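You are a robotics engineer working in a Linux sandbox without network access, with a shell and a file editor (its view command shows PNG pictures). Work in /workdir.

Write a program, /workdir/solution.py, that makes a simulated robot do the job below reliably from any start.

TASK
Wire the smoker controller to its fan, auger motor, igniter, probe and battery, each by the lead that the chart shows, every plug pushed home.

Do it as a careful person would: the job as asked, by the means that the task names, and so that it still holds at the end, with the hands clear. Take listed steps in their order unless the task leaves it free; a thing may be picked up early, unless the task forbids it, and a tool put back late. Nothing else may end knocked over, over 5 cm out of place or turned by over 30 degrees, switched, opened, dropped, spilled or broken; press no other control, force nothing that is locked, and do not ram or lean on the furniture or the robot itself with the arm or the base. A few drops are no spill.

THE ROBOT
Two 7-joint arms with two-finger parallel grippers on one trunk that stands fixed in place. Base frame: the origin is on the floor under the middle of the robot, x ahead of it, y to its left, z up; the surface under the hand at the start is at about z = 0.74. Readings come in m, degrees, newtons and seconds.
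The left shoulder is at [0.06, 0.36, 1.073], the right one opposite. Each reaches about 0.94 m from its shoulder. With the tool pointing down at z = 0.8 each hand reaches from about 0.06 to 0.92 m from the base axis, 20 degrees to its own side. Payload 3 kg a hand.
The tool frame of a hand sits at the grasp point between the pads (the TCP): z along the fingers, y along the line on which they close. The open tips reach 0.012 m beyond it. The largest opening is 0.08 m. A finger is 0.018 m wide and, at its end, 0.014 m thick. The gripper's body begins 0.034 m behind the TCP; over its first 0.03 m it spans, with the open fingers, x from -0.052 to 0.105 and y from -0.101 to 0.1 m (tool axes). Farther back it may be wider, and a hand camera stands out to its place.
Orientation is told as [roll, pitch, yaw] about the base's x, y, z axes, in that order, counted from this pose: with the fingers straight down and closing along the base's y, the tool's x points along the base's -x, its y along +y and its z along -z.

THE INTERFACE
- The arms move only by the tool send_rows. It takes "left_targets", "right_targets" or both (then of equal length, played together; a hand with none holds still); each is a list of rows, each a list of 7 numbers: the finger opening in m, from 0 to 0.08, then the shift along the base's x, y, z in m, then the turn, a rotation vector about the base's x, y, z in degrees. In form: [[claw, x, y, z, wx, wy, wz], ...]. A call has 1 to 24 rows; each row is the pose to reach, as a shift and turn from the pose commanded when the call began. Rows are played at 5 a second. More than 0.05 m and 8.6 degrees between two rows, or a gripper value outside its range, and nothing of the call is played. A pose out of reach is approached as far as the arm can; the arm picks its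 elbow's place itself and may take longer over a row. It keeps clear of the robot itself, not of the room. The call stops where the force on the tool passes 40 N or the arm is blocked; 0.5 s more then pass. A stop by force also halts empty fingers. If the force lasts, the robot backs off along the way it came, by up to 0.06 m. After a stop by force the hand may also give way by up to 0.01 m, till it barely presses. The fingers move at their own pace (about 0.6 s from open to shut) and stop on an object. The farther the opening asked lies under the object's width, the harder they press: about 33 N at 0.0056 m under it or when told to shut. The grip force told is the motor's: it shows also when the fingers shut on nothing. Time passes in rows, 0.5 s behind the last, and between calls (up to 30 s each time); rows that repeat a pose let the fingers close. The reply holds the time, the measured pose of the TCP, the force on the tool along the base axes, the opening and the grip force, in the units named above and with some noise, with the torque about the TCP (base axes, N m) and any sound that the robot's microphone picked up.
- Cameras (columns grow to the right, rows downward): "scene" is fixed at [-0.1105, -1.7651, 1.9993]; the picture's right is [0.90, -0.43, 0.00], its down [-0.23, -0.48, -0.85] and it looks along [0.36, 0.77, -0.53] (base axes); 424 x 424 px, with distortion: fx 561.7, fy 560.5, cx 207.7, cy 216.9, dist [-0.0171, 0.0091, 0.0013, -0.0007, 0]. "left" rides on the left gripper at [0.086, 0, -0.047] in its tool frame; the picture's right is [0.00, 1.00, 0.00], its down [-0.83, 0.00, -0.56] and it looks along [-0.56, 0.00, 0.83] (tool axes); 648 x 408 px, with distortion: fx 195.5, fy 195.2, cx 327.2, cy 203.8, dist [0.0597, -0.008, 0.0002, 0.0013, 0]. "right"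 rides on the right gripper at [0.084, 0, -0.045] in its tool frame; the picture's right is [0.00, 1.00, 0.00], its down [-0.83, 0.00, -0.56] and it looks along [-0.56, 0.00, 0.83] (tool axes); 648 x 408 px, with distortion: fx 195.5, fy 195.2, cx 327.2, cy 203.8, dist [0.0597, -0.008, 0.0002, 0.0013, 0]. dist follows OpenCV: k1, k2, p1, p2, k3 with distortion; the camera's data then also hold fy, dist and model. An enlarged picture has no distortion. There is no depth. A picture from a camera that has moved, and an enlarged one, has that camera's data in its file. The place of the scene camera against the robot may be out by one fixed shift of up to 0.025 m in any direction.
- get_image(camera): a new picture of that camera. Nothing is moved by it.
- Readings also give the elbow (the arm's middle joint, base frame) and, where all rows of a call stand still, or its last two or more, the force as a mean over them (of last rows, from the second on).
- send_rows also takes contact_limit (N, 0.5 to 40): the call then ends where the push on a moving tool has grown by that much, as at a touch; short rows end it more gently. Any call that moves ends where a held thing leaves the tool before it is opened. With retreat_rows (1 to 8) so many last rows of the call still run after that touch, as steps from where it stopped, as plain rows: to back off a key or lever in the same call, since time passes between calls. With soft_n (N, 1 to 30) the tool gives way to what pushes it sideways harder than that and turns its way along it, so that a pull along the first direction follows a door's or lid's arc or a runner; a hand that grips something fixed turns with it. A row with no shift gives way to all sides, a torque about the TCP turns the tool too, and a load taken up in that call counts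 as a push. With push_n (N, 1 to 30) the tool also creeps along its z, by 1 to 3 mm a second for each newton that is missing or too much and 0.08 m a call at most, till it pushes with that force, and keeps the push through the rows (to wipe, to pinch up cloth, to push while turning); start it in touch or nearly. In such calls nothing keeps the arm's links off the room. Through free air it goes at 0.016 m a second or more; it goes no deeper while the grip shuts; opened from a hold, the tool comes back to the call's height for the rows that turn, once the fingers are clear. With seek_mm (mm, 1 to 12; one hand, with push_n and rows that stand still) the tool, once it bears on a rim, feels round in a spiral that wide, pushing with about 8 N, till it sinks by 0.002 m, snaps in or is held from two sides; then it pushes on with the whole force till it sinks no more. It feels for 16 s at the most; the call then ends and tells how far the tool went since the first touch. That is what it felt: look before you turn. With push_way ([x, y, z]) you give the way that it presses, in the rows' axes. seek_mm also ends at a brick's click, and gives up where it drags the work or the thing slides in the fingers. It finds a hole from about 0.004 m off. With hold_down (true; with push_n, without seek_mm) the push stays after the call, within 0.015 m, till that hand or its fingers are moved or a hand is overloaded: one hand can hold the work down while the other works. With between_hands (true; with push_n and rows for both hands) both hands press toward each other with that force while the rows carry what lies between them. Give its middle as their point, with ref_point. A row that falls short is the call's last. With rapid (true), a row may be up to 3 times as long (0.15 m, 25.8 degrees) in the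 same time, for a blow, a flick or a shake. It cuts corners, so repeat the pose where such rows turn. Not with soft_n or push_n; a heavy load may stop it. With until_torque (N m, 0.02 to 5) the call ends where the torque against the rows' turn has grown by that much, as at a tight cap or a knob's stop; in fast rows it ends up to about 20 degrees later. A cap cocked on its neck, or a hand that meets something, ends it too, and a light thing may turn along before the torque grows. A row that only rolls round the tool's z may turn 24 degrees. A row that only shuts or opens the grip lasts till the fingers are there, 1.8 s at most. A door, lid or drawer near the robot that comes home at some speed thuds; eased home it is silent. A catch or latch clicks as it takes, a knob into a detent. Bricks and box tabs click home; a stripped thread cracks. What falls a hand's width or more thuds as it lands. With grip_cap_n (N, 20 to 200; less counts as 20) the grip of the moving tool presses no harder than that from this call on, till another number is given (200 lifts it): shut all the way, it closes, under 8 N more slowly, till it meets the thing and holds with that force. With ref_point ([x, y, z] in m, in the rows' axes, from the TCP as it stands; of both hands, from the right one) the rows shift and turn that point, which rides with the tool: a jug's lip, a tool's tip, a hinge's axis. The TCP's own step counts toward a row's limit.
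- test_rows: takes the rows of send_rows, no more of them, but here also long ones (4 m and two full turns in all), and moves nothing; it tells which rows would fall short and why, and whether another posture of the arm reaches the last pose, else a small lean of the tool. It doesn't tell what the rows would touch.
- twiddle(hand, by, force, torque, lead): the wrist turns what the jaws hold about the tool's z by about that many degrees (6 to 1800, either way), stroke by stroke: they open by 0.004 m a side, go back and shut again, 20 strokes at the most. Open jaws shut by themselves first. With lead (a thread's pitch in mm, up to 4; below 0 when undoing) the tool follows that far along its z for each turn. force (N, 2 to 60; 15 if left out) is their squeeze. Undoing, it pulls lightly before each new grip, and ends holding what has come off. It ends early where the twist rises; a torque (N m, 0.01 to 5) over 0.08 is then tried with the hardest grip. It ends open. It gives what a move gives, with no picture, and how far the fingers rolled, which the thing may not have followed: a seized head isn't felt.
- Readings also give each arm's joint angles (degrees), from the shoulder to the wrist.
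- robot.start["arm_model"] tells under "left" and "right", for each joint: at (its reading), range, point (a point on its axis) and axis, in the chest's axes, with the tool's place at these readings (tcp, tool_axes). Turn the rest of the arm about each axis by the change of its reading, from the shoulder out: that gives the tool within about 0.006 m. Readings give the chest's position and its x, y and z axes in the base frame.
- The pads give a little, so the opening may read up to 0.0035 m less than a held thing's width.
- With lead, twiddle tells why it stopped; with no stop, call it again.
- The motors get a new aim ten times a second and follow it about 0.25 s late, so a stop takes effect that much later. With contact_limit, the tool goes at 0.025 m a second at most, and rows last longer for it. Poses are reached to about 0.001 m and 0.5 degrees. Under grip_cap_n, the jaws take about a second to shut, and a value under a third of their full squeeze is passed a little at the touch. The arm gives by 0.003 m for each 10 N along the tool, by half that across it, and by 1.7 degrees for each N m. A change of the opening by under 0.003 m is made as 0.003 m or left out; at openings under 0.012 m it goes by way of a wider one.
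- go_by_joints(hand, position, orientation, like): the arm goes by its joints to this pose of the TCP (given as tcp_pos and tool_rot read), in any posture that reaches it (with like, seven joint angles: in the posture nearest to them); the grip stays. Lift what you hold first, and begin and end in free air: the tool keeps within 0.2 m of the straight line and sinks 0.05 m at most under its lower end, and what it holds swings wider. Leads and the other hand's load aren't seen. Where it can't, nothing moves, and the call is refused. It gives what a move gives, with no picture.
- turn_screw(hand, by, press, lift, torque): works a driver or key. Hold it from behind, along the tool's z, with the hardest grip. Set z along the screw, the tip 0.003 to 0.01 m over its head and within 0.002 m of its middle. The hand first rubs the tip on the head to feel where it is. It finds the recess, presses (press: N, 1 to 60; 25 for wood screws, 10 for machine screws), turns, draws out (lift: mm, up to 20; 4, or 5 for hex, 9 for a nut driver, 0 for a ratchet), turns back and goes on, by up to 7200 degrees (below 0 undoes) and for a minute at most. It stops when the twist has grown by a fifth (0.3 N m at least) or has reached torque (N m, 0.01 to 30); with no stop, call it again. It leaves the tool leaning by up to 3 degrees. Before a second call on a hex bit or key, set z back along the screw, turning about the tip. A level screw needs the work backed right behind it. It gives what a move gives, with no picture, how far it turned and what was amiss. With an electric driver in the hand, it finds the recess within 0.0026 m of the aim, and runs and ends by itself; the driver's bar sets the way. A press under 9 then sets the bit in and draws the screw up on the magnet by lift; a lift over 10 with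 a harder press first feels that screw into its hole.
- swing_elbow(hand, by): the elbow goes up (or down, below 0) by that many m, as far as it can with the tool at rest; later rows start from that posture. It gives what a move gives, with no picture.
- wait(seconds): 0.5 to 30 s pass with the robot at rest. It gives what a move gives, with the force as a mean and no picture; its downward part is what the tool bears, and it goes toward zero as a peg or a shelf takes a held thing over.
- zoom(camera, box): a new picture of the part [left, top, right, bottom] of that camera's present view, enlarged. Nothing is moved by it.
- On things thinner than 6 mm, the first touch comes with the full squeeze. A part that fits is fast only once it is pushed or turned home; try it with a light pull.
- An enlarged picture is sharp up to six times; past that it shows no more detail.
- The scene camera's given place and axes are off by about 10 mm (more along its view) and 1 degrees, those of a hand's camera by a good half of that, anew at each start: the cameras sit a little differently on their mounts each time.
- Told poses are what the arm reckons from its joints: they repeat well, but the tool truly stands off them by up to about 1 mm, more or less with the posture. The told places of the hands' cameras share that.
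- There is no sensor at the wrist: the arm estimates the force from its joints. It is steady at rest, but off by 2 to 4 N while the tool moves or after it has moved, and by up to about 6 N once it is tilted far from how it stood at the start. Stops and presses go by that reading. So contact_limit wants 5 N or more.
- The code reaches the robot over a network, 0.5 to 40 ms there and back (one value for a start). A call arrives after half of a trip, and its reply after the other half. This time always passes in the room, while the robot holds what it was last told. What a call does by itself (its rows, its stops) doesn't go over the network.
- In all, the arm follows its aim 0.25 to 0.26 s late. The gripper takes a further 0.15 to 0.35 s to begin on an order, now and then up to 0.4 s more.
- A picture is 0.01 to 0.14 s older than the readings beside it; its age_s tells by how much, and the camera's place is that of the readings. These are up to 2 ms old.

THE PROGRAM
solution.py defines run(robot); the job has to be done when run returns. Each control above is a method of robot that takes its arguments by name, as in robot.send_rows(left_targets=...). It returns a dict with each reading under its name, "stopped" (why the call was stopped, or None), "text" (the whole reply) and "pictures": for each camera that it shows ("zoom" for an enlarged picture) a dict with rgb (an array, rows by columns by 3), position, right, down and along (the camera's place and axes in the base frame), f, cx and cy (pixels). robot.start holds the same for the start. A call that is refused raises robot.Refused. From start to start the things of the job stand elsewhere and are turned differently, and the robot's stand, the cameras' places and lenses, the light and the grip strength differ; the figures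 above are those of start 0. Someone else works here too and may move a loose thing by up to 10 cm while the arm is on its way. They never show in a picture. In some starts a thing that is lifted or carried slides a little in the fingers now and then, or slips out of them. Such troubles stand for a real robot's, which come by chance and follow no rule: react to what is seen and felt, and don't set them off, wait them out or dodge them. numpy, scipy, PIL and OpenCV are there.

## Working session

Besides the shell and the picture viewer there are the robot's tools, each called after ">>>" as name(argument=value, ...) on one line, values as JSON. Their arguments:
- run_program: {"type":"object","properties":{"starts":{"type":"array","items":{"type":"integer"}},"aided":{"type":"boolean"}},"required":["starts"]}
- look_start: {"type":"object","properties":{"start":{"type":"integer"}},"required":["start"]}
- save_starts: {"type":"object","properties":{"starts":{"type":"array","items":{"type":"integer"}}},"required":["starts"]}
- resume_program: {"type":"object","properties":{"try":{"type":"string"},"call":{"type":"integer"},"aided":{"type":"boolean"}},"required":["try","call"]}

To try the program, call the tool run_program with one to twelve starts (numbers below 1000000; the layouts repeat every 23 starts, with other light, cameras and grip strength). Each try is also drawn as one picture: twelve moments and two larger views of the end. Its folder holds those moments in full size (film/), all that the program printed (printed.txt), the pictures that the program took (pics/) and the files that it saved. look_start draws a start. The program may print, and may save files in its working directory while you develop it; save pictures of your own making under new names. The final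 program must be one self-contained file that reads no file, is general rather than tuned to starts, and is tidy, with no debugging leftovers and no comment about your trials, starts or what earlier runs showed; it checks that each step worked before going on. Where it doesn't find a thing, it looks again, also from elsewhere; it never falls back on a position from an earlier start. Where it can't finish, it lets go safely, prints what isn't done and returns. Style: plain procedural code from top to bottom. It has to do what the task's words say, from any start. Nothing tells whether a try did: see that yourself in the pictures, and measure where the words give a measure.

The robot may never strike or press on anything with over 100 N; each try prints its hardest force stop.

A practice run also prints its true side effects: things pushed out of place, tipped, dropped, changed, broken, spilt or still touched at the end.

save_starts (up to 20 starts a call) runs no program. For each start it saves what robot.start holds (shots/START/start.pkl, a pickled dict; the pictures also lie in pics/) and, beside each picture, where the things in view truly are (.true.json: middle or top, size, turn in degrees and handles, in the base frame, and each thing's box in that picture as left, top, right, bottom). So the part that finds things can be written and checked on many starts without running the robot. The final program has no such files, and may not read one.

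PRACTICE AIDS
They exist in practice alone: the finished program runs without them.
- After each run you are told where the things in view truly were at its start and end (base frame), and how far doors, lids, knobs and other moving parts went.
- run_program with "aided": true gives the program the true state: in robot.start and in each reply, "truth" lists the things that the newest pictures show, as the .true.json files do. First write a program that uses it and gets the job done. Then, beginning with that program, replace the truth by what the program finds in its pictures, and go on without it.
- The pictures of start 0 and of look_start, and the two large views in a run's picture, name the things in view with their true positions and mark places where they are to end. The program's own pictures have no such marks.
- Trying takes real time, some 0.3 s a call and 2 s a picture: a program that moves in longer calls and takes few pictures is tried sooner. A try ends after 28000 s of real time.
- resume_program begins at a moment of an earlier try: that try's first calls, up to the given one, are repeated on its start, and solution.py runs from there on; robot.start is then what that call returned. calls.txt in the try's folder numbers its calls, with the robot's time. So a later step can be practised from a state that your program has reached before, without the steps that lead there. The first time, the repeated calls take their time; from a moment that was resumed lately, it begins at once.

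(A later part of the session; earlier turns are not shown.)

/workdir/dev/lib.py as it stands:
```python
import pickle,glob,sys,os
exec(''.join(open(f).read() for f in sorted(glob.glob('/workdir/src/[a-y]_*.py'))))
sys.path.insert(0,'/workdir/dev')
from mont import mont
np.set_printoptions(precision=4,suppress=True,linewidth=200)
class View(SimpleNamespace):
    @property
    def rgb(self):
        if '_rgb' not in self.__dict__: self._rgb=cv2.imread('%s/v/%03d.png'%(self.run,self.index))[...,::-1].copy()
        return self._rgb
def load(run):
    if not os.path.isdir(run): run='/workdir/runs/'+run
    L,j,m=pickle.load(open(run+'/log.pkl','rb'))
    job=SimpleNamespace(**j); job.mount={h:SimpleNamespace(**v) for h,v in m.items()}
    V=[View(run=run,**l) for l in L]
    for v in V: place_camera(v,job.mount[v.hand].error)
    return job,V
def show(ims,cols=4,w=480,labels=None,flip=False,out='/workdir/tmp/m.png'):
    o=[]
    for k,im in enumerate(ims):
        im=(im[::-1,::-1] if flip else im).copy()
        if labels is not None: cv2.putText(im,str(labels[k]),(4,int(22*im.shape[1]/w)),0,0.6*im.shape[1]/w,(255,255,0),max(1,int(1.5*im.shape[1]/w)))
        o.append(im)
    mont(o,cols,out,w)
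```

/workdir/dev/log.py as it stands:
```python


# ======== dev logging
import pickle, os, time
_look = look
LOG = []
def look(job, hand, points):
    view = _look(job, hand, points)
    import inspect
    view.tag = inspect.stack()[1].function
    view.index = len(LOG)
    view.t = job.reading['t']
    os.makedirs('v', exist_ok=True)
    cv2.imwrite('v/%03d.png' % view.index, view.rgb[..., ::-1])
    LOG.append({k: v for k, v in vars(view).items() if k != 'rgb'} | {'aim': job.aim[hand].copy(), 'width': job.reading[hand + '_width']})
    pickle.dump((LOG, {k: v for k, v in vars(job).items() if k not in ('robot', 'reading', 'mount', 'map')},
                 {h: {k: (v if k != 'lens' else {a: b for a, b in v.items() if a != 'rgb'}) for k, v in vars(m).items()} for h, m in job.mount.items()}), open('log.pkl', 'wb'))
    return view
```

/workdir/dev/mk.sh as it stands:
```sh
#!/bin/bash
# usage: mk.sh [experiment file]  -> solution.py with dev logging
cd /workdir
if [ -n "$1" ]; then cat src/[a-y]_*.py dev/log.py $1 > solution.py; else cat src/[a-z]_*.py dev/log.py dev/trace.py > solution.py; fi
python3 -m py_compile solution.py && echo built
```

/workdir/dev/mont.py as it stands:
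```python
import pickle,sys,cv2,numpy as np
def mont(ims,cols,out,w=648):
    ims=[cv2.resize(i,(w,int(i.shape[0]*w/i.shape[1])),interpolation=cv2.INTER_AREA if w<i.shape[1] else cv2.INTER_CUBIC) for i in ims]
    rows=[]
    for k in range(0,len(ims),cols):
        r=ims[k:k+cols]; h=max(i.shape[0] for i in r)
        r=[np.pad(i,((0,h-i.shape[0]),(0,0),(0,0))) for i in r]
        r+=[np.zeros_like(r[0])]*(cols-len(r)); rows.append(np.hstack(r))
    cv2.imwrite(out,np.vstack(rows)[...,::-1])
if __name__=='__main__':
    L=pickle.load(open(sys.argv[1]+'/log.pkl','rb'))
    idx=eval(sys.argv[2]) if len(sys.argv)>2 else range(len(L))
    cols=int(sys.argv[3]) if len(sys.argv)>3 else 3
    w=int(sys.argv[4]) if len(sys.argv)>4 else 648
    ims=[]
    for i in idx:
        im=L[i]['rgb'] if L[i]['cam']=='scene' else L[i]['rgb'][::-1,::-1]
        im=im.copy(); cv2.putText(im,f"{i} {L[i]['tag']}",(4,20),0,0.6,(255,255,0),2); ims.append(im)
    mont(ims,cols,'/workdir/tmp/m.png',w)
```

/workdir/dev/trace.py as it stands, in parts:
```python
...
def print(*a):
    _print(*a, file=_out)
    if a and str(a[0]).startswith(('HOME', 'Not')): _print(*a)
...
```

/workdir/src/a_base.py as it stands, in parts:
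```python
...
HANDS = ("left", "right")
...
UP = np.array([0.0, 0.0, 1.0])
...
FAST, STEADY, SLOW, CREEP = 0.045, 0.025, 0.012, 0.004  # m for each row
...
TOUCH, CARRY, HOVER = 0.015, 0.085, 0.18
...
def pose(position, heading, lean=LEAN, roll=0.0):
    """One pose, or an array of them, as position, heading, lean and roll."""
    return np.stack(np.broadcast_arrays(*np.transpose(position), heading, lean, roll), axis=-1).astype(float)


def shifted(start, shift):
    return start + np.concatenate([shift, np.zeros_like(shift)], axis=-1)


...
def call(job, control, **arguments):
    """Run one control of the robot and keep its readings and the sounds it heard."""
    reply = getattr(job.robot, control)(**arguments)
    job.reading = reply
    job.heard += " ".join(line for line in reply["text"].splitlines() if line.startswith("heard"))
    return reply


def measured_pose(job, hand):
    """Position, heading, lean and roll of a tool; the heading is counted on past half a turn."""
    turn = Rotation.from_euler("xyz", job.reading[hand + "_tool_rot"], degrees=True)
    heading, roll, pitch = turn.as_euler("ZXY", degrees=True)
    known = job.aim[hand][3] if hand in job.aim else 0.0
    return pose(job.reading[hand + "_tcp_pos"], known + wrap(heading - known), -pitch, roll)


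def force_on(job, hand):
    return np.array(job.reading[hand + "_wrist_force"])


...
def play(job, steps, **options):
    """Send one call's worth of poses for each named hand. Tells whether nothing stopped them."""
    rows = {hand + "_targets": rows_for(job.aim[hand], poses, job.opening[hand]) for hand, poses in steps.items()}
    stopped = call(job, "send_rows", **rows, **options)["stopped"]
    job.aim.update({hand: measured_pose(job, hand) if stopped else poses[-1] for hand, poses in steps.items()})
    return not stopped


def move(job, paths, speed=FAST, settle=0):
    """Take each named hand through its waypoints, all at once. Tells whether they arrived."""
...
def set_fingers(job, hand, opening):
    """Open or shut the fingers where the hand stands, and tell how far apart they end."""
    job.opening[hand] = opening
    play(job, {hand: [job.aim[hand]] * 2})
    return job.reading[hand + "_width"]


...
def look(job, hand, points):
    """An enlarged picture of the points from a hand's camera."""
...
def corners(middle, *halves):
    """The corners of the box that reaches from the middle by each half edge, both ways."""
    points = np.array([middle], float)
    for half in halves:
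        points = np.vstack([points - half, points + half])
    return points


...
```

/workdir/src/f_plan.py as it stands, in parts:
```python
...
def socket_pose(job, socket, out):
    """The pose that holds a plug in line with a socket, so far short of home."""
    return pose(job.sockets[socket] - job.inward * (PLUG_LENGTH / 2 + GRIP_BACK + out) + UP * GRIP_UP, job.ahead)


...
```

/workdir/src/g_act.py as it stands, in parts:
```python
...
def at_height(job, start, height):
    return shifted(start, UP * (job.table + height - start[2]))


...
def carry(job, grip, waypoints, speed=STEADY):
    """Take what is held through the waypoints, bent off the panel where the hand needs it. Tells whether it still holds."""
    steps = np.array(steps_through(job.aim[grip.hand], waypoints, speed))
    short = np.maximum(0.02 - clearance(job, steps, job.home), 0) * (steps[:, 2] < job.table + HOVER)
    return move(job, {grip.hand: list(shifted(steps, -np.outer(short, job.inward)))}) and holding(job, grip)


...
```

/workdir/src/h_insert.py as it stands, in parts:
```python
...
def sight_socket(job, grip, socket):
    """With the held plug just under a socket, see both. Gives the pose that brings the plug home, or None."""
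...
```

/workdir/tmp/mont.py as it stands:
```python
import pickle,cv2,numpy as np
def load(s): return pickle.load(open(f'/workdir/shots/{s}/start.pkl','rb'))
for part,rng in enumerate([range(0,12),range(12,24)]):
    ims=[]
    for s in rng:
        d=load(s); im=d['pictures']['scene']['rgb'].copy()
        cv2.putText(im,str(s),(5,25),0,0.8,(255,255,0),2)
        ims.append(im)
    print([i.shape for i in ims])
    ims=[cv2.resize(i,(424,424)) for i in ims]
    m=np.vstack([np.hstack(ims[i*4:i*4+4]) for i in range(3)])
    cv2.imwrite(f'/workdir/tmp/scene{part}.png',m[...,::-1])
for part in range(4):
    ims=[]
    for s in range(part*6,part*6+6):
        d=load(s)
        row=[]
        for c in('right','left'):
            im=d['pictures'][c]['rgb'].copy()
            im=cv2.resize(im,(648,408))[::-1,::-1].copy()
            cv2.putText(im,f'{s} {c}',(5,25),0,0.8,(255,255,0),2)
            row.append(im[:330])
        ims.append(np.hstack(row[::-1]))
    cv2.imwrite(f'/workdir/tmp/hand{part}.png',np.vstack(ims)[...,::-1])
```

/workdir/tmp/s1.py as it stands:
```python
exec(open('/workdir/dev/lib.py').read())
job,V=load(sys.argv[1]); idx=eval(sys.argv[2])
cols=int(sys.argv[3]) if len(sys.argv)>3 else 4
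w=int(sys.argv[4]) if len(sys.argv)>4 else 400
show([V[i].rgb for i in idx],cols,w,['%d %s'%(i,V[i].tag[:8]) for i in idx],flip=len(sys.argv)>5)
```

```bash
cd /workdir; cat > dev/state.py <<'EOF'
# state.py RUN -> prints python source that rebuilds the job of that run (for resume experiments)
import sys,pickle,base64,numpy as np
from types import SimpleNamespace
L,j,m=pickle.load(open('/workdir/runs/%s/log.pkl'%sys.argv[1],'rb'))
def plain(v):
    if isinstance(v,np.ndarray): return ('A',v.tolist())
    if isinstance(v,np.generic): return v.item()
    if isinstance(v,dict): return {k:plain(x) for k,x in v.items()}
    if isinstance(v,list): return [plain(x) for x in v]
    if isinstance(v,tuple): return tuple(plain(x) for x in v)
    return v
keep=('shoulder','free','left','inward','ahead','middle','table','sockets','ports','colours')
print('_STATE=%r'%(plain(({k:j[k] for k in keep},m)),))
print('''
def _un(v):
    if isinstance(v,tuple) and len(v)==2 and isinstance(v[0],str) and v[0]=='A': return np.array(v[1])
    if isinstance(v,dict): return {k:_un(x) for k,x in v.items()}
    if isinstance(v,list): return [_un(x) for x in v]
    if isinstance(v,tuple): return tuple(_un(x) for x in v)
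    return v
def restore(robot,home,lead):
    j,m=_un(_STATE)
    job=SimpleNamespace(robot=robot,reading=robot.start,heard='',aim={},home=set(home),lead=lead,failed=[],moves=[0]*5,**j)
    job.mount={h:SimpleNamespace(**v) for h,v in m.items()}
    for v in job.mount.values(): v.lens['rgb']=np.zeros((408,648,3),np.uint8)
    job.aim={h:measured_pose(job,h) for h in HANDS}
    job.opening={h:(0.0 if robot.start[h+'_gripper_force']>5 else robot.start[h+'_width']) for h in HANDS}
    return job
''')
EOF
cat > dev/x20.py <<'EOF'
def run(robot):
    job = restore(robot, [0, 1, 5, 6], 2)
    hand, socket = 'right', 3
    grip = SimpleNamespace(hand=hand, plug=True)
    start, goal = at_height(job, job.aim[hand], CARRY), at_height(job, socket_pose(job, socket, 0.045), CARRY)
    turned = start + (goal - start) * min(0.12 / np.linalg.norm((goal - start)[:3]), 1.0)
    turned[3] = goal[3]
    carry(job, grip, [start, turned, goal])
    for dy, dz, n in ((0, 0, 20), (-1.5, 0, 20), (-4, 0, 20), (-1.5, 2.5, 20), (-1.5, -2.5, 20), (1.5, 1.5, 20)):
        home = shifted(sight_socket(job, grip, socket), (job.left * dy + UP * dz) / 1000)
        move(job, {hand: [shifted(home, -job.inward * 0.026), shifted(home, -job.inward * 0.012)]}, SLOW, settle=1)
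        t = job.reading['t']; job.heard = ''
        r = call(job, 'send_rows', right_targets=[[0.0] + [0.0] * 6] * 2, push_n=n, seek_mm=4, push_way=job.inward.tolist())
        now = measured_pose(job, hand)
        print('OFF', dy, dz, 'dt %.1f' % (r['t'] - t), 'at', np.round((now - home)[:3] * 1000, 1), np.round(now[3:], 1), force_on(job, hand), job.heard, r['right_width'])
        print('    ', r['stopped'], [l for l in r['text'].splitlines() if not l.startswith(('left', 'right', 'chest', 't:'))])
        job.aim[hand] = now
        play(job, {hand: [now] * 2})
        print('    after', np.round((measured_pose(job, hand) - now)[:3] * 1000, 1), force_on(job, hand))
        job.aim[hand] = measured_pose(job, hand)
        look(job, hand, corners(now[:3], job.left * 0.025, UP * 0.026))
        job.heard = ''
        move(job, {hand: [shifted(job.aim[hand], -job.inward * 0.026)]}, 0.004)
        print('    out', job.heard, job.reading['right_width'])
EOF
python3 dev/state.py 013_start16 > tmp/st.py; cat tmp/st.py dev/x20.py > tmp/x.py; dev/mk.sh tmp/x.py; sed -n '297,302p' runs/013_start16/calls.txt | cut -c1-200
```

```text
built
297 408.1 s send_rows
298 409.5 s send_rows
299 410.4 s send_rows
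300 413.8 s send_rows
301 415.3 s send_rows
302 415.4 s zoom
```

>>> resume_program(try="013_start16", call=299)

```text
start 16: the program ran to its end; ended at 487 s after 43 calls; force stops 0; side effects: rig purple lead b is still touched; picture: runs/014_start16/film.png
truly, at the start (base frame, m): orange lead middle [0.683, -0.079, 0.744]; orange plug middle [0.602, -0.161, 0.746], turned 150.0 degrees; orange plug middle [0.638, -0.195, 0.747], turned 162.0 degrees; red lead middle [0.668, 0.212, 0.742]; red plug middle [0.627, 0.325, 0.746], turned 168.0 degrees; red plug middle [0.671, 0.332, 0.746], turned 24.0 degrees; purple lead middle [0.693, -0.266, 0.744]; purple plug middle [0.677, -0.382, 0.746], turned 179.0 degrees; purple plug middle [0.719, -0.384, 0.746], turned -176.0 degrees; green lead middle [0.695, 0.343, 0.742]; green plug middle [0.686, 0.465, 0.746], turned 11.0 degrees; green plug middle [0.724, 0.443, 0.746], turned -20.0 degrees; white lead middle [0.664, -0.106, 0.747]; white plug middle [0.634, 0.01, 0.746], turned 14.0 degrees; white plug middle [0.694, 0.003, 0.746], turned -21.0 degrees
truly, at the end (base frame, m): orange lead middle [0.683, 0.265, 0.77]; orange plug middle [0.777, 0.395, 0.786], turned 85.0 degrees; orange plug middle [0.776, 0.134, 0.785], turned 90.0 degrees; red lead middle [0.667, 0.178, 0.764]; red plug middle [0.777, 0.265, 0.786], turned -89.0 degrees; red plug middle [0.776, 0.092, 0.786], turned -76.0 degrees; purple lead middle [0.617, 0.034, 0.752]; purple plug middle [0.608, -0.101, 0.747], turned -169.0 degrees; purple plug middle [0.747, 0.008, 0.784], turned -150.0 degrees; green lead middle [0.653, 0.552, 0.742]; green plug middle [0.578, 0.448, 0.746], turned -77.0 degrees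; green plug middle [0.597, 0.473, 0.746], turned -70.0 degrees; white lead middle [0.704, -0.366, 0.745]; white plug middle [0.747, -0.258, 0.747], turned -6.0 degrees; white plug middle [0.688, -0.241, 0.746], turned 179.0 degrees; wiring chart middle [1.066, 0.05, 0.873], turned -97.0 degrees
and bears again, or is held from two sides; the commanded pose is now the measured one ['the right tool went since the first touch: [0.0078, -0.0003, 0.0007]', 'heard: snap', 'stopped in row 2 (right hand): it sank and bears again, or is held from two sides; the commanded pose is now the measured one']
    after [-0.1  0.   0. ] [-0.4 -0.6 -2. ]
    out heard: pop 0.0115
   ring 1 [ 0.   0.9 -0.7] lag [ 0.2 -0.1  0.2]
OFF -4 0 dt 4.2 at [2.  2.3 0.6] [-0.2 22.2 -0.1] [-2.1  0.7 -2.4] heard: snap 0.0115
     stopped in row 2 (right hand): it sank and bears again, or is held from two sides; the commanded pose is now the measured one ['the right tool went since the first touch: [0.0078, 0.0009, 0.0007]', 'heard: snap', 'stopped in row 2 (right hand): it sank and bears again, or is held from two sides; the commanded pose is now the measured one']
    after [0. 0. 0.] [-1.6  1.1 -2.6]
    out heard: pop 0.0115
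   ring 1 [ 0.   1.  -0.6] lag [ 0.6  0.  -0.3]
OFF -1.5 2.5 dt 4.1 at [ 1.9  0.2 -2.2] [-0.9 22.1 -0.6] [ 0.  -0.5  1.4] heard: snap 0.0115
     stopped in row 2 (right hand): it sank and bears again, or is held from two sides; the commanded pose is now the measured one ['the right tool went since the first touch: [0.0078, 0.0, 0.0001]', 'heard: snap', 'stopped in row 2 (right hand): it sank and bears again, or is held from two sides; the commanded pose is now the measured one']
    after [0. 0. 0.] [ 0.9 -0.1  0.9]
    out heard: pop 0.0115
   ring 1 [ 0.   1.  -0.7] lag [ 0.4  0.2 -0.1]
OFF -1.5 -2.5 dt 7.1 at [-0.2  0.1  1.8] [-1.1 22.6 -0.4] [-1.8 -1.3 -1. ]  0.0115
     stopped in row 2 (right hand): it sank and bears again, or is held from two sides; the commanded pose is now the measured one ['the right tool went since the first touch: [0.0069, 0.0, 0.0014]', 'stopped in row 2 (right hand): it sank and bears again, or is held from two sides; the commanded pose is now the measured one']
    after [0. 0. 0.] [-0.4 -0.2 -0.5]
    out  0.0115
   ring 1 [ 0.   0.9 -0.6] lag [ 0.5 -0.1 -0.2]
OFF 1.5 1.5 dt 13.6 at [-1.4 -4.  -2.6] [ 1.2 22.6 -0.1] [-2.  -0.5 -1.6]  0.0115
     stopped in row 2 (right hand): it sank and bears again, or is held from two sides; the commanded pose is now the measured one ['the right tool went since the first touch: [0.0062, -0.0043, -0.0028]', 'stopped in row 2 (right hand): it sank and bears again, or is held from two sides; the commanded pose is now the measured one']
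    after [0. 0. 0.] [-0.9 -0.3 -1.8]
    out  0.0115
```

```bash
cd /workdir; grep -E "OFF|out " runs/014_start16/printed.txt | cut -c1-160; python3 tmp/s1.py 014_start16 "range(12)" 4 400 f
```

```text
OFF 0 0 dt 5.0 at [ 1.8 -1.9  0.7] [-0.5 22.6 -0.6] [-1.2 -0.3 -1.1] heard: snap 0.0115
    out heard: pop 0.0115
OFF -1.5 0 dt 4.2 at [ 1.9 -0.1  0.9] [-0.7 22.1 -0.6] [-0.9 -1.  -1.7] heard: snap 0.0115
    out heard: pop 0.0115
OFF -4 0 dt 4.2 at [2.  2.3 0.6] [-0.2 22.2 -0.1] [-2.1  0.7 -2.4] heard: snap 0.0115
    out heard: pop 0.0115
OFF -1.5 2.5 dt 4.1 at [ 1.9  0.2 -2.2] [-0.9 22.1 -0.6] [ 0.  -0.5  1.4] heard: snap 0.0115
    out heard: pop 0.0115
OFF -1.5 -2.5 dt 7.1 at [-0.2  0.1  1.8] [-1.1 22.6 -0.4] [-1.8 -1.3 -1. ]  0.0115
    out  0.0115
OFF 1.5 1.5 dt 13.6 at [-1.4 -4.  -2.6] [ 1.2 22.6 -0.1] [-2.  -0.5 -1.6]  0.0115
    out  0.0115
```

View /workdir/tmp/m.png

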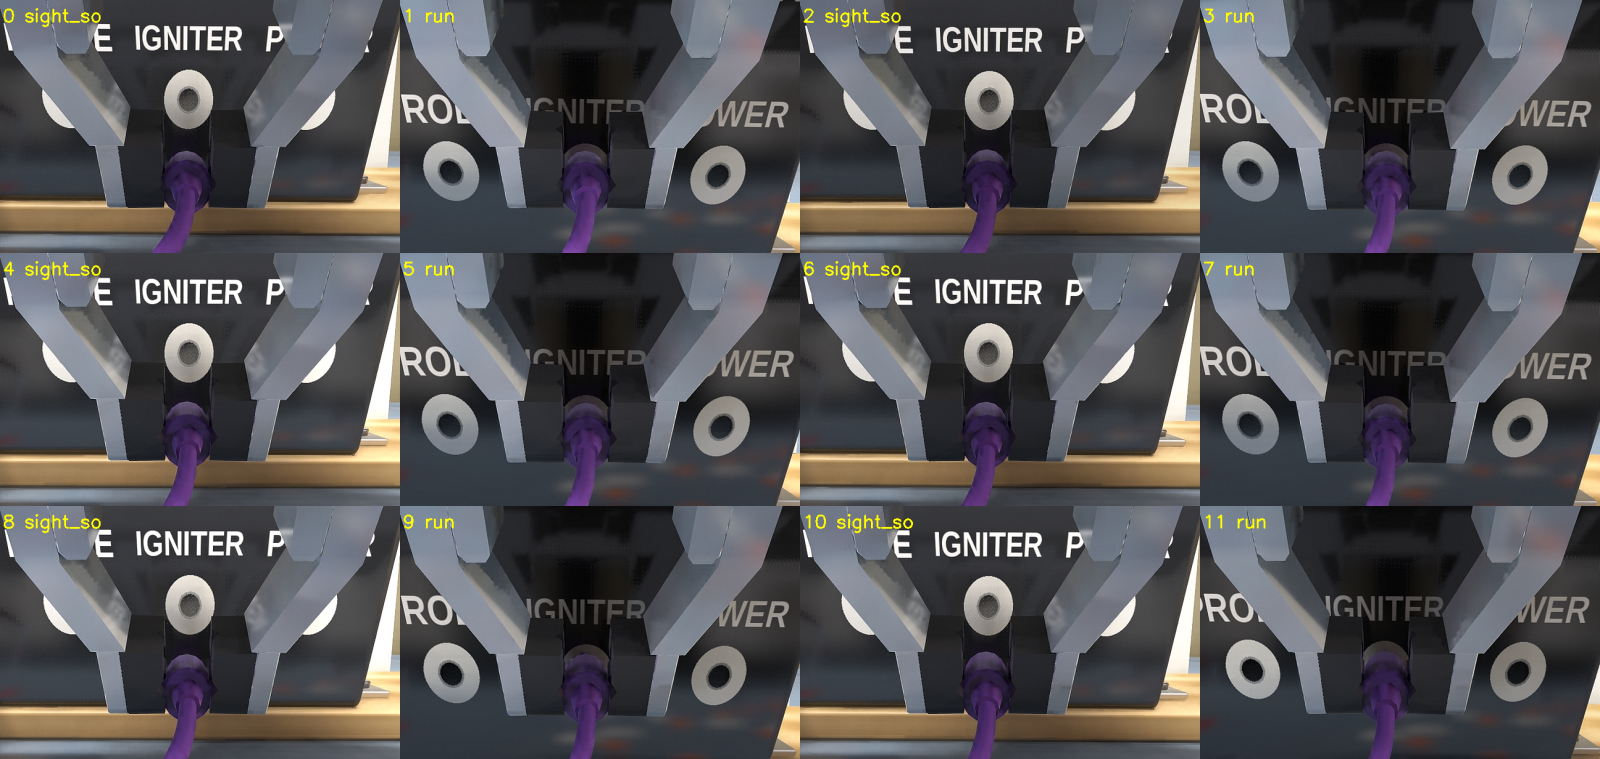

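```bash
cd /workdir; cat > dev/x21.py <<'EOF'
def run(robot):
    job = restore(robot, [0, 1, 5, 6], 2)
    hand, socket = 'right', 3
    grip = SimpleNamespace(hand=hand, plug=True)
    start, goal = at_height(job, job.aim[hand], CARRY), at_height(job, socket_pose(job, socket, 0.045), CARRY)
    turned = start + (goal - start) * min(0.12 / np.linalg.norm((goal - start)[:3]), 1.0)
    turned[3] = goal[3]
    carry(job, grip, [start, turned, goal])
    def press(n, **k):
        t = job.reading['t']; job.heard = ''
        r = call(job, 'send_rows', right_targets=[[job.opening[hand]] + [0.0] * 6] * k.pop('rows', 2), push_n=n, push_way=job.inward.tolist(), **k)
        now = measured_pose(job, hand)
        print('PRESS', n, k, 'dt %.1f' % (r['t'] - t), 'at', np.round((now - home)[:3] * 1000, 1), np.round(now[3:], 1), force_on(job, hand), job.heard, r['right_width'], (r['stopped'] or '')[30:90])
        job.aim[hand] = now
    def see():
        look(job, hand, corners(job.sockets[socket] - job.inward * 0.02, job.left * 0.025, UP * 0.02))
    for dy, dz, n in ((-1.5, 0, 8), (1.0, 1.5, 10), (-1.5, -2.5, 12)):
        home = shifted(sight_socket(job, grip, socket), (job.left * dy + UP * dz) / 1000)
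        move(job, {hand: [shifted(home, -job.inward * 0.026), shifted(home, -job.inward * 0.012)]}, SLOW, settle=1)
        press(n, seek_mm=4)
        found = pose(job.aim[hand][:3], job.ahead)
        see()
        print('open', set_fingers(job, hand, 0.017), job.heard)
        move(job, {hand: [shifted(found, -job.inward * 0.018 - UP * 0.001)]}, 0.006, settle=1)
        see()
        print('shut', set_fingers(job, hand, 0.0), job.heard, force_on(job, hand))
        see()
        press(24, seek_mm=1)
        see()
        set_fingers(job, hand, 0.017)
        job.aim[hand] = measured_pose(job, hand)
        move(job, {hand: [shifted(found, job.inward * ((home - found)[:3] @ job.inward))]}, 0.006, settle=1)
        print('regrip', set_fingers(job, hand, 0.0))
        job.heard = ''
        move(job, {hand: [shifted(job.aim[hand], -job.inward * 0.026)]}, 0.004)
        print('    out', job.heard, job.reading['right_width'])
EOF
cat tmp/st.py dev/x21.py > tmp/x.py; dev/mk.sh tmp/x.py
```

```text
built
```

>>> resume_program(try="013_start16", call=299)

```text
start 16: the program ran to its end; ended at 543 s after 49 calls; force stops 0; side effects: none; picture: runs/015_start16/film.png
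truly, at the start (base frame, m): orange lead middle [0.683, -0.079, 0.744]; orange plug middle [0.602, -0.161, 0.746], turned 150.0 degrees; orange plug middle [0.638, -0.195, 0.747], turned 162.0 degrees; red lead middle [0.668, 0.212, 0.742]; red plug middle [0.627, 0.325, 0.746], turned 168.0 degrees; red plug middle [0.671, 0.332, 0.746], turned 24.0 degrees; purple lead middle [0.693, -0.266, 0.744]; purple plug middle [0.677, -0.382, 0.746], turned 179.0 degrees; purple plug middle [0.719, -0.384, 0.746], turned -176.0 degrees; green lead middle [0.695, 0.343, 0.742]; green plug middle [0.686, 0.465, 0.746], turned 11.0 degrees; green plug middle [0.724, 0.443, 0.746], turned -20.0 degrees; white lead middle [0.664, -0.106, 0.747]; white plug middle [0.634, 0.01, 0.746], turned 14.0 degrees; white plug middle [0.694, 0.003, 0.746], turned -21.0 degrees
truly, at the end (base frame, m): orange lead middle [0.683, 0.265, 0.77]; orange plug middle [0.777, 0.395, 0.786], turned 85.0 degrees; orange plug middle [0.776, 0.134, 0.785], turned 90.0 degrees; red lead middle [0.667, 0.178, 0.764]; red plug middle [0.777, 0.265, 0.786], turned -89.0 degrees; red plug middle [0.776, 0.092, 0.786], turned -76.0 degrees; purple lead middle [0.628, 0.044, 0.743]; purple plug middle [0.608, -0.1, 0.747], turned 14.0 degrees; purple plug middle [0.764, 0.003, 0.747], turned -135.0 degrees; green lead middle [0.653, 0.552, 0.742]; green plug middle [0.578, 0.448, 0.746], turned -77.0 degrees; green plug middle [0.597, 0.473, 0.746], turned -70.0 degrees; white lead middle [0.704, -0.366, 0.745]; white plug middle [0.747, -0.258, 0.747], turned -6.0 degrees; white plug middle [0.688, -0.241, 0.746], turned 179.0 degrees; wiring chart middle [1.066, 0.05, 0.873], turned -97.0 degrees
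   ring 1 [ 0.   1.2 -0.9] lag [ 0.3 -0.1 -0.1]
PRESS 8 {'seek_mm': 4} dt 17.5 at [-2.1 -0.8  0.4] [ 0.2 23.4  0. ] [-3.2  6.2 -4.5]  0.0115 
open 0.0165 
shut 0.0  [-0.2 -0.8  0.5]
PRESS 24 {'seek_mm': 1} dt 5.7 at [12.3 -5.6  9.8] [-0.3 21.1 -0.3] [-3.8  0.1  1.7]  0.0  it sank and bears again, or is held from two sides; the com
regrip 0.0114
    out  0.0114
   ring 1 [ 0.   1.3 -0.8] lag [ 0.3  3.4 -0.3]
PRESS 10 {'seek_mm': 4} dt 17.2 at [-2.6 -6.8  0.7] [ 1.2 24.   1.5] [-7.3 11.6 -2.5]  0.0118 
open 0.0168 
shut 0.0  [-0.4  1.2 -1.5]
PRESS 24 {'seek_mm': 1} dt 20.6 at [ 11.8 -16.4   1.5] [-1.  24.4  0.2] [-9.7  0.3  4.3]  0.0 
regrip 0.0
    out  0.0
   ring 1 [ 0.   1.3 -0.6] lag [ 2.3 -1.5 -2.9]
PRESS 12 {'seek_mm': 4} dt 6.9 at [11.4 -6.2  4.1] [-0.7 26.3  0.4] [-2.6  0.3 -0.9]  0.0  it sank and bears again, or is held from two sides; the com
open 0.017 
shut 0.0  [1.1 0.3 0.4]
PRESS 24 {'seek_mm': 1} dt 19.1 at [12.1 -6.9  6.2] [-0.1 23.5 -1. ] [-6.4  0.9 -2.7]  0.0 
regrip 0.0
    out  0.0
```

```bash
cd /workdir; python3 tmp/s1.py 015_start16 "range(10)" 5 330 f
```

```text
(no output)
```

View /workdir/tmp/m.png

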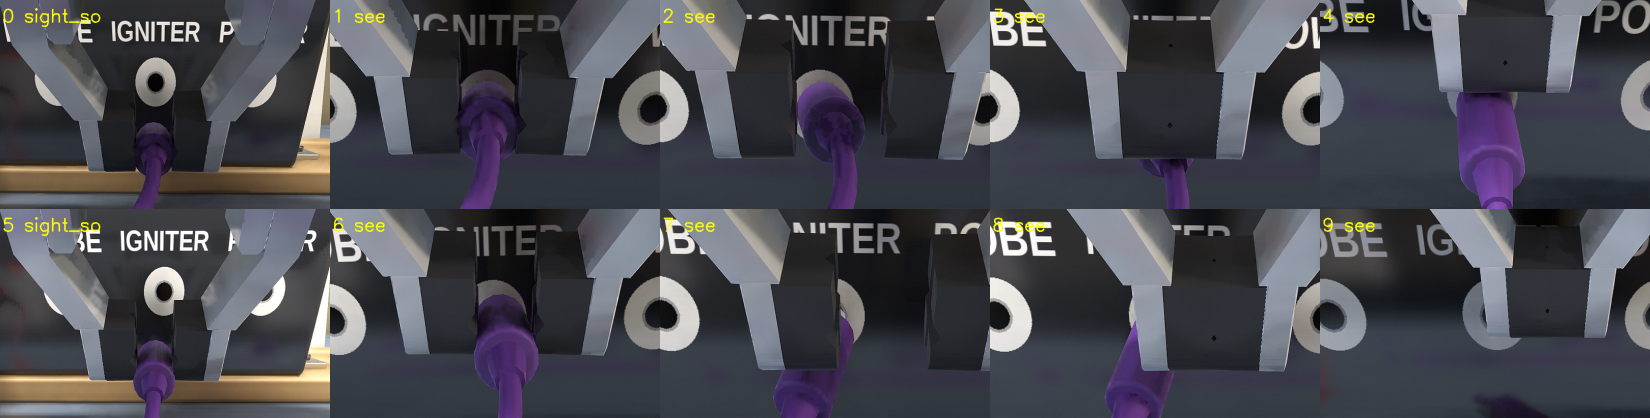

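```bash
cd /workdir; cat > tmp/s2.py <<'EOF'
exec(open('/workdir/dev/lib.py').read())
ims=[];lab=[]
for run,idx in eval(sys.argv[1]):
    job,V=load(run)
    for i in idx: ims.append(V[i].rgb); lab.append('%s:%d'%(run.split('start')[1],i))
show(ims,int(sys.argv[2]),int(sys.argv[3]),lab,flip=True)
EOF
python3 tmp/s2.py "[('013_start0',[67,150,171,179,195]),('013_start4',[77,95,149,157]),('013_start13',[109]),('013_start4',[183,184,185,197,198]),('013_start13',[172,173,178,179,160])]" 5 330; grep -n "take\|v1[5-8]" runs/013_start13/trace.txt | tail -28 | cut -c1-110
```

```text
80: take advance red right body (0.199 +0.120 h156) cost 0.53 #262 v107
95: take advance red right body (0.196 +0.117 h144) cost 0.81 #296 v115
98:   move failed take {'right': array([-1.,  0., -3., -0., -0.,  0.])}
102: take move_lead red left cable s=0.23 o=0.020 (0.072 -0.031 h30) cost 0.52 #310 v121
107: take advance red right body (0.195 +0.138 h126) cost 0.20 #327 v126
116: take advance red right body (0.227 +0.109 h102) cost 0.62 #349 v133
121: take advance red left body (0.206 +0.251 h90) cost 0.00 #365 v139
129: take move_lead green right cable s=0.23 o=0.020 (0.194 -0.371 h-20) cost 0.63 #387 v146
133: take move_lead green right cable s=0.22 o=0.020 (0.096 -0.464 h10) cost 0.66 #404 v151
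136:SURVEY #421 v152 t583 lead purple home [0, 1, 5, 6] p(0.120 -0.345 h-66) p(0.134 -0.363 h-72) g(0.062 -0.2
138: take move_lead purple right cable s=0.22 o=0.020 (0.158 -0.140 h80) cost 0.34 #421 v156
142:SURVEY #433 v157 t600 lead purple home [0, 1, 5, 6] p(0.121 -0.344 h-66) p(0.134 -0.364 h-72) g(0.062 -0.2
144: take move_lead purple left cable s=0.22 o=0.020 (0.162 -0.144 h-90) cost 0.64 #433 v161
148:SURVEY #445 v162 t618 lead purple home [0, 1, 5, 6] p(0.121 -0.343 h-66) p(0.136 -0.362 h-78) g(0.062 -0.2
150: take move_lead purple right cable s=0.20 o=0.034 (0.160 -0.160 h100) cost 0.94 #445 v166
154:SURVEY #457 v167 t636 lead purple home [0, 1, 5, 6] p(0.155 -0.216 h90) p(0.154 -0.246 h-84) g(0.062 -0.26
156: take advance purple right body (0.155 -0.227 h90) cost 0.00 #457 v171
161:SURVEY #470 v173 t653 lead purple home [0, 1, 5, 6] p(0.122 -0.345 h-66) p(0.155 -0.235 h-90) g(0.062 -0.2
163: take advance purple right body (0.155 -0.224 h-90) cost 0.00 #470 v177
167:SURVEY #483 v179 t670 lead purple home [0, 1, 5, 6] p(0.154 -0.215 h90) p(0.123 -0.345 h-66) g(0.062 -0.26
169: take advance purple right body (0.154 -0.226 h90) cost 1.50 #483 v183
173:SURVEY #496 v185 t687 lead purple home [0, 1, 5, 6] p(0.121 -0.346 h-66) p(0.137 -0.359 h-72) g(0.062 -0.2
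175: take move_lead purple right cable s=0.22 o=0.020 (0.126 -0.147 h40) cost 0.56 #496 v189
181: take move_lead purple right cable s=0.22 o=0.020 (0.136 -0.144 h80) cost 0.64 #508 v194
187: take move_lead purple right cable s=0.20 o=0.034 (0.139 -0.164 h60) cost 0.81 #520 v199
192: take advance purple right body (0.189 -0.125 h-78) cost 1.32 #537 v204
197: take advance purple right body (0.189 -0.125 h-84) cost 2.76 #550 v210
202: take advance purple right body (0.162 -0.115 h-72) cost 3.11 #563 v216
```

View /workdir/tmp/m.png

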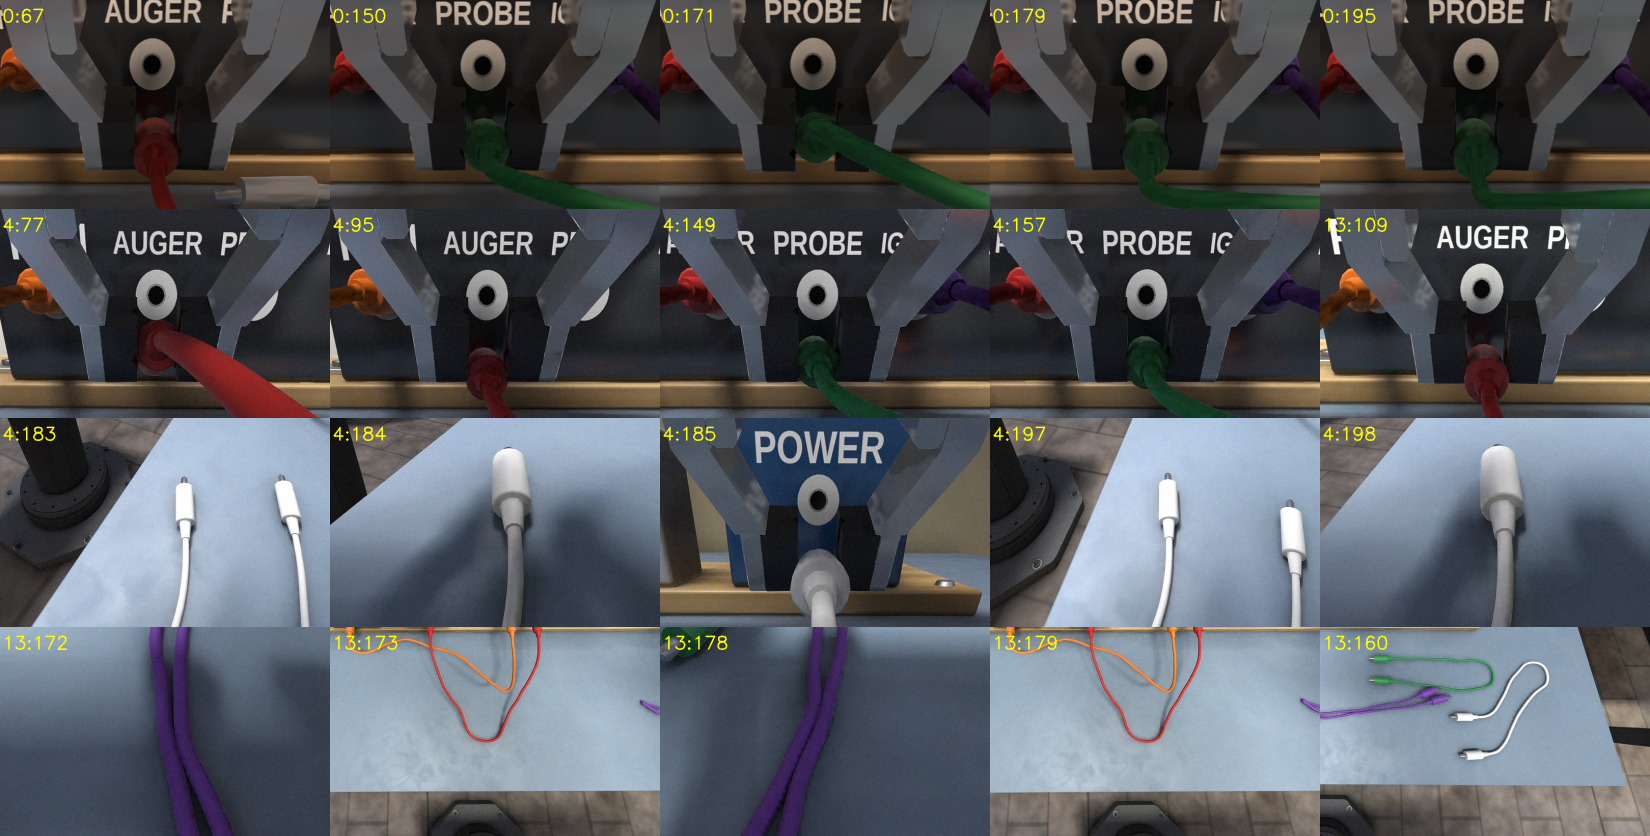

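```bash
cd /workdir; python3 dev/seq.py 013_start2 7 12 2 0.56 -0.52; cp tmp/m.png tmp/a.png; python3 dev/seq.py 013_start17 14 19 2 0.56 -0.52; cp tmp/m.png tmp/b.png;  python3 dev/seq.py 013_start0 13 21 2 0.56 -0.52; python3 -c "
import cv2,numpy as np
cv2.imwrite('/workdir/tmp/m.png',np.vstack([cv2.imread('/workdir/tmp/%s.png'%n) for n in 'abm']))"
```

```text
24 surveys
31 surveys
28 surveys
```

View /workdir/tmp/m.png

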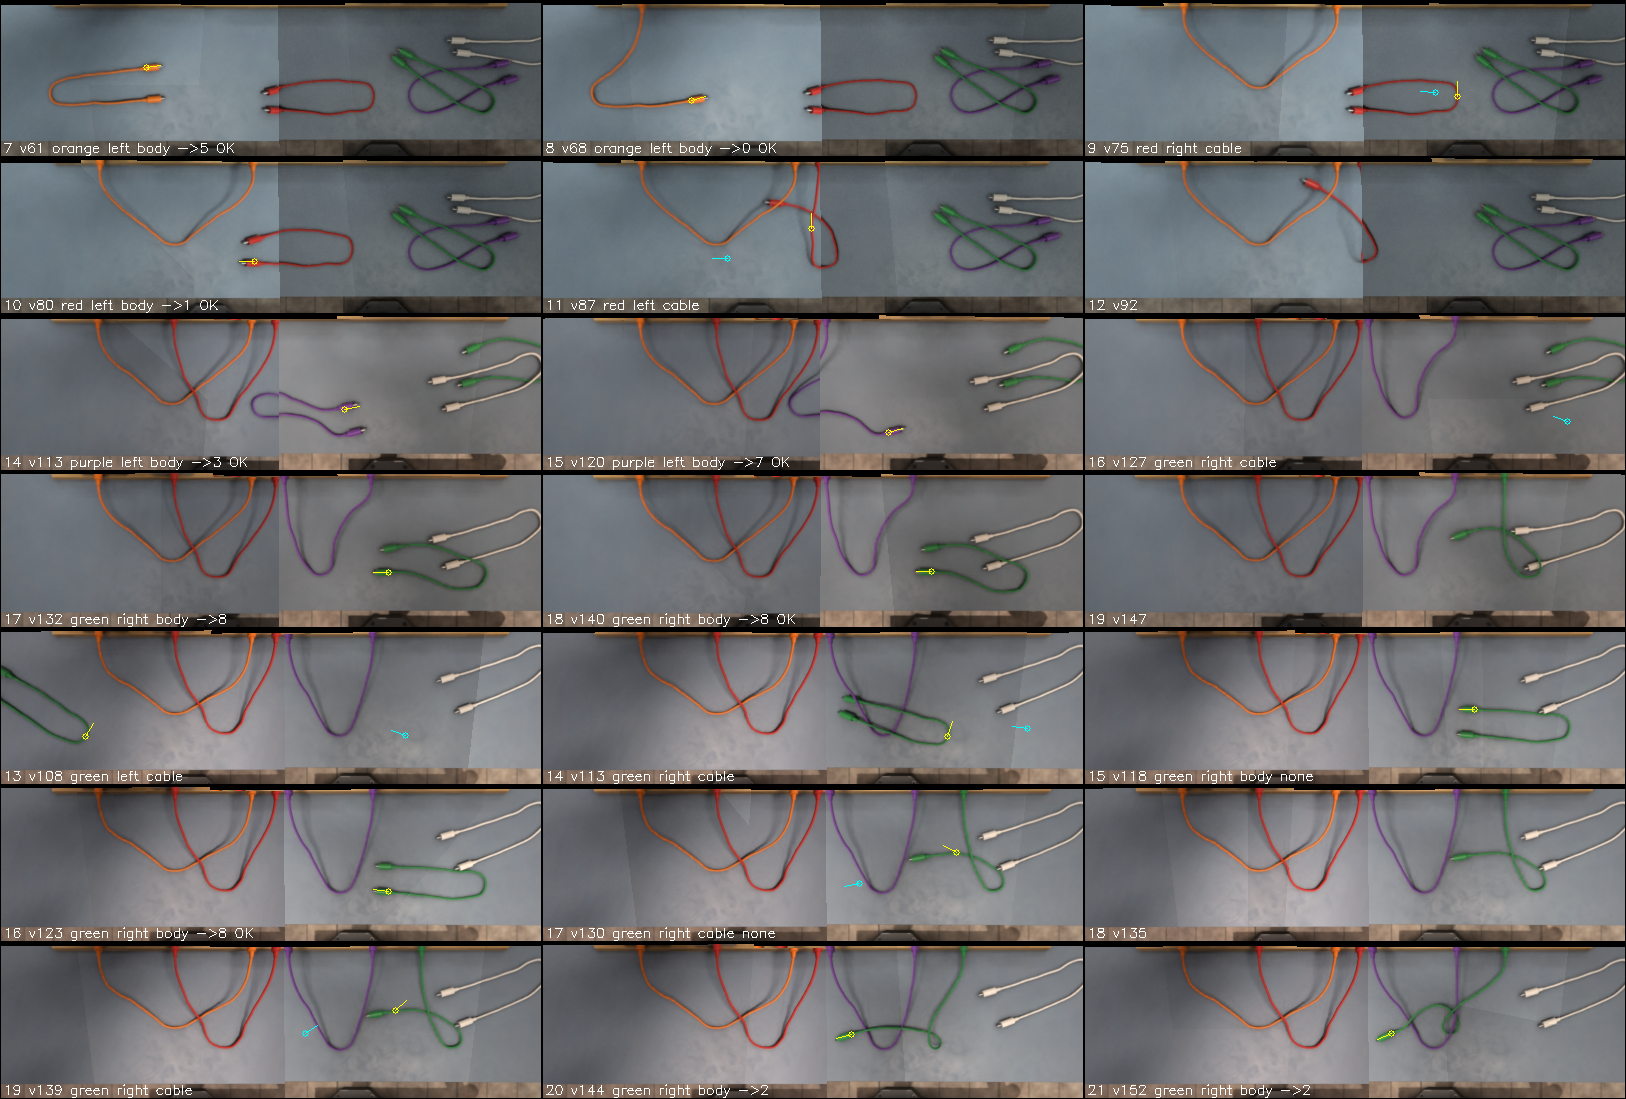

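```bash
cd /workdir; python3 dev/seq.py 013_start13 0 5 2 0.56 -0.52; cp tmp/m.png tmp/a.png; python3 dev/seq.py 013_start13 28 33 2 0.56 -0.52; cp tmp/m.png tmp/b.png;  python3 dev/seq.py 013_start4 6 11 2 0.56 -0.52; cp tmp/m.png tmp/c.png; python3 dev/seq.py 013_start4 20 25 2 0.46 -0.62; python3 -c "
import cv2,numpy as np
cv2.imwrite('/workdir/tmp/m.png',np.vstack([cv2.imread('/workdir/tmp/%s.png'%n)[:,:1620] for n in 'abcm']))"
```

```text
35 surveys
35 surveys
36 surveys
36 surveys
```

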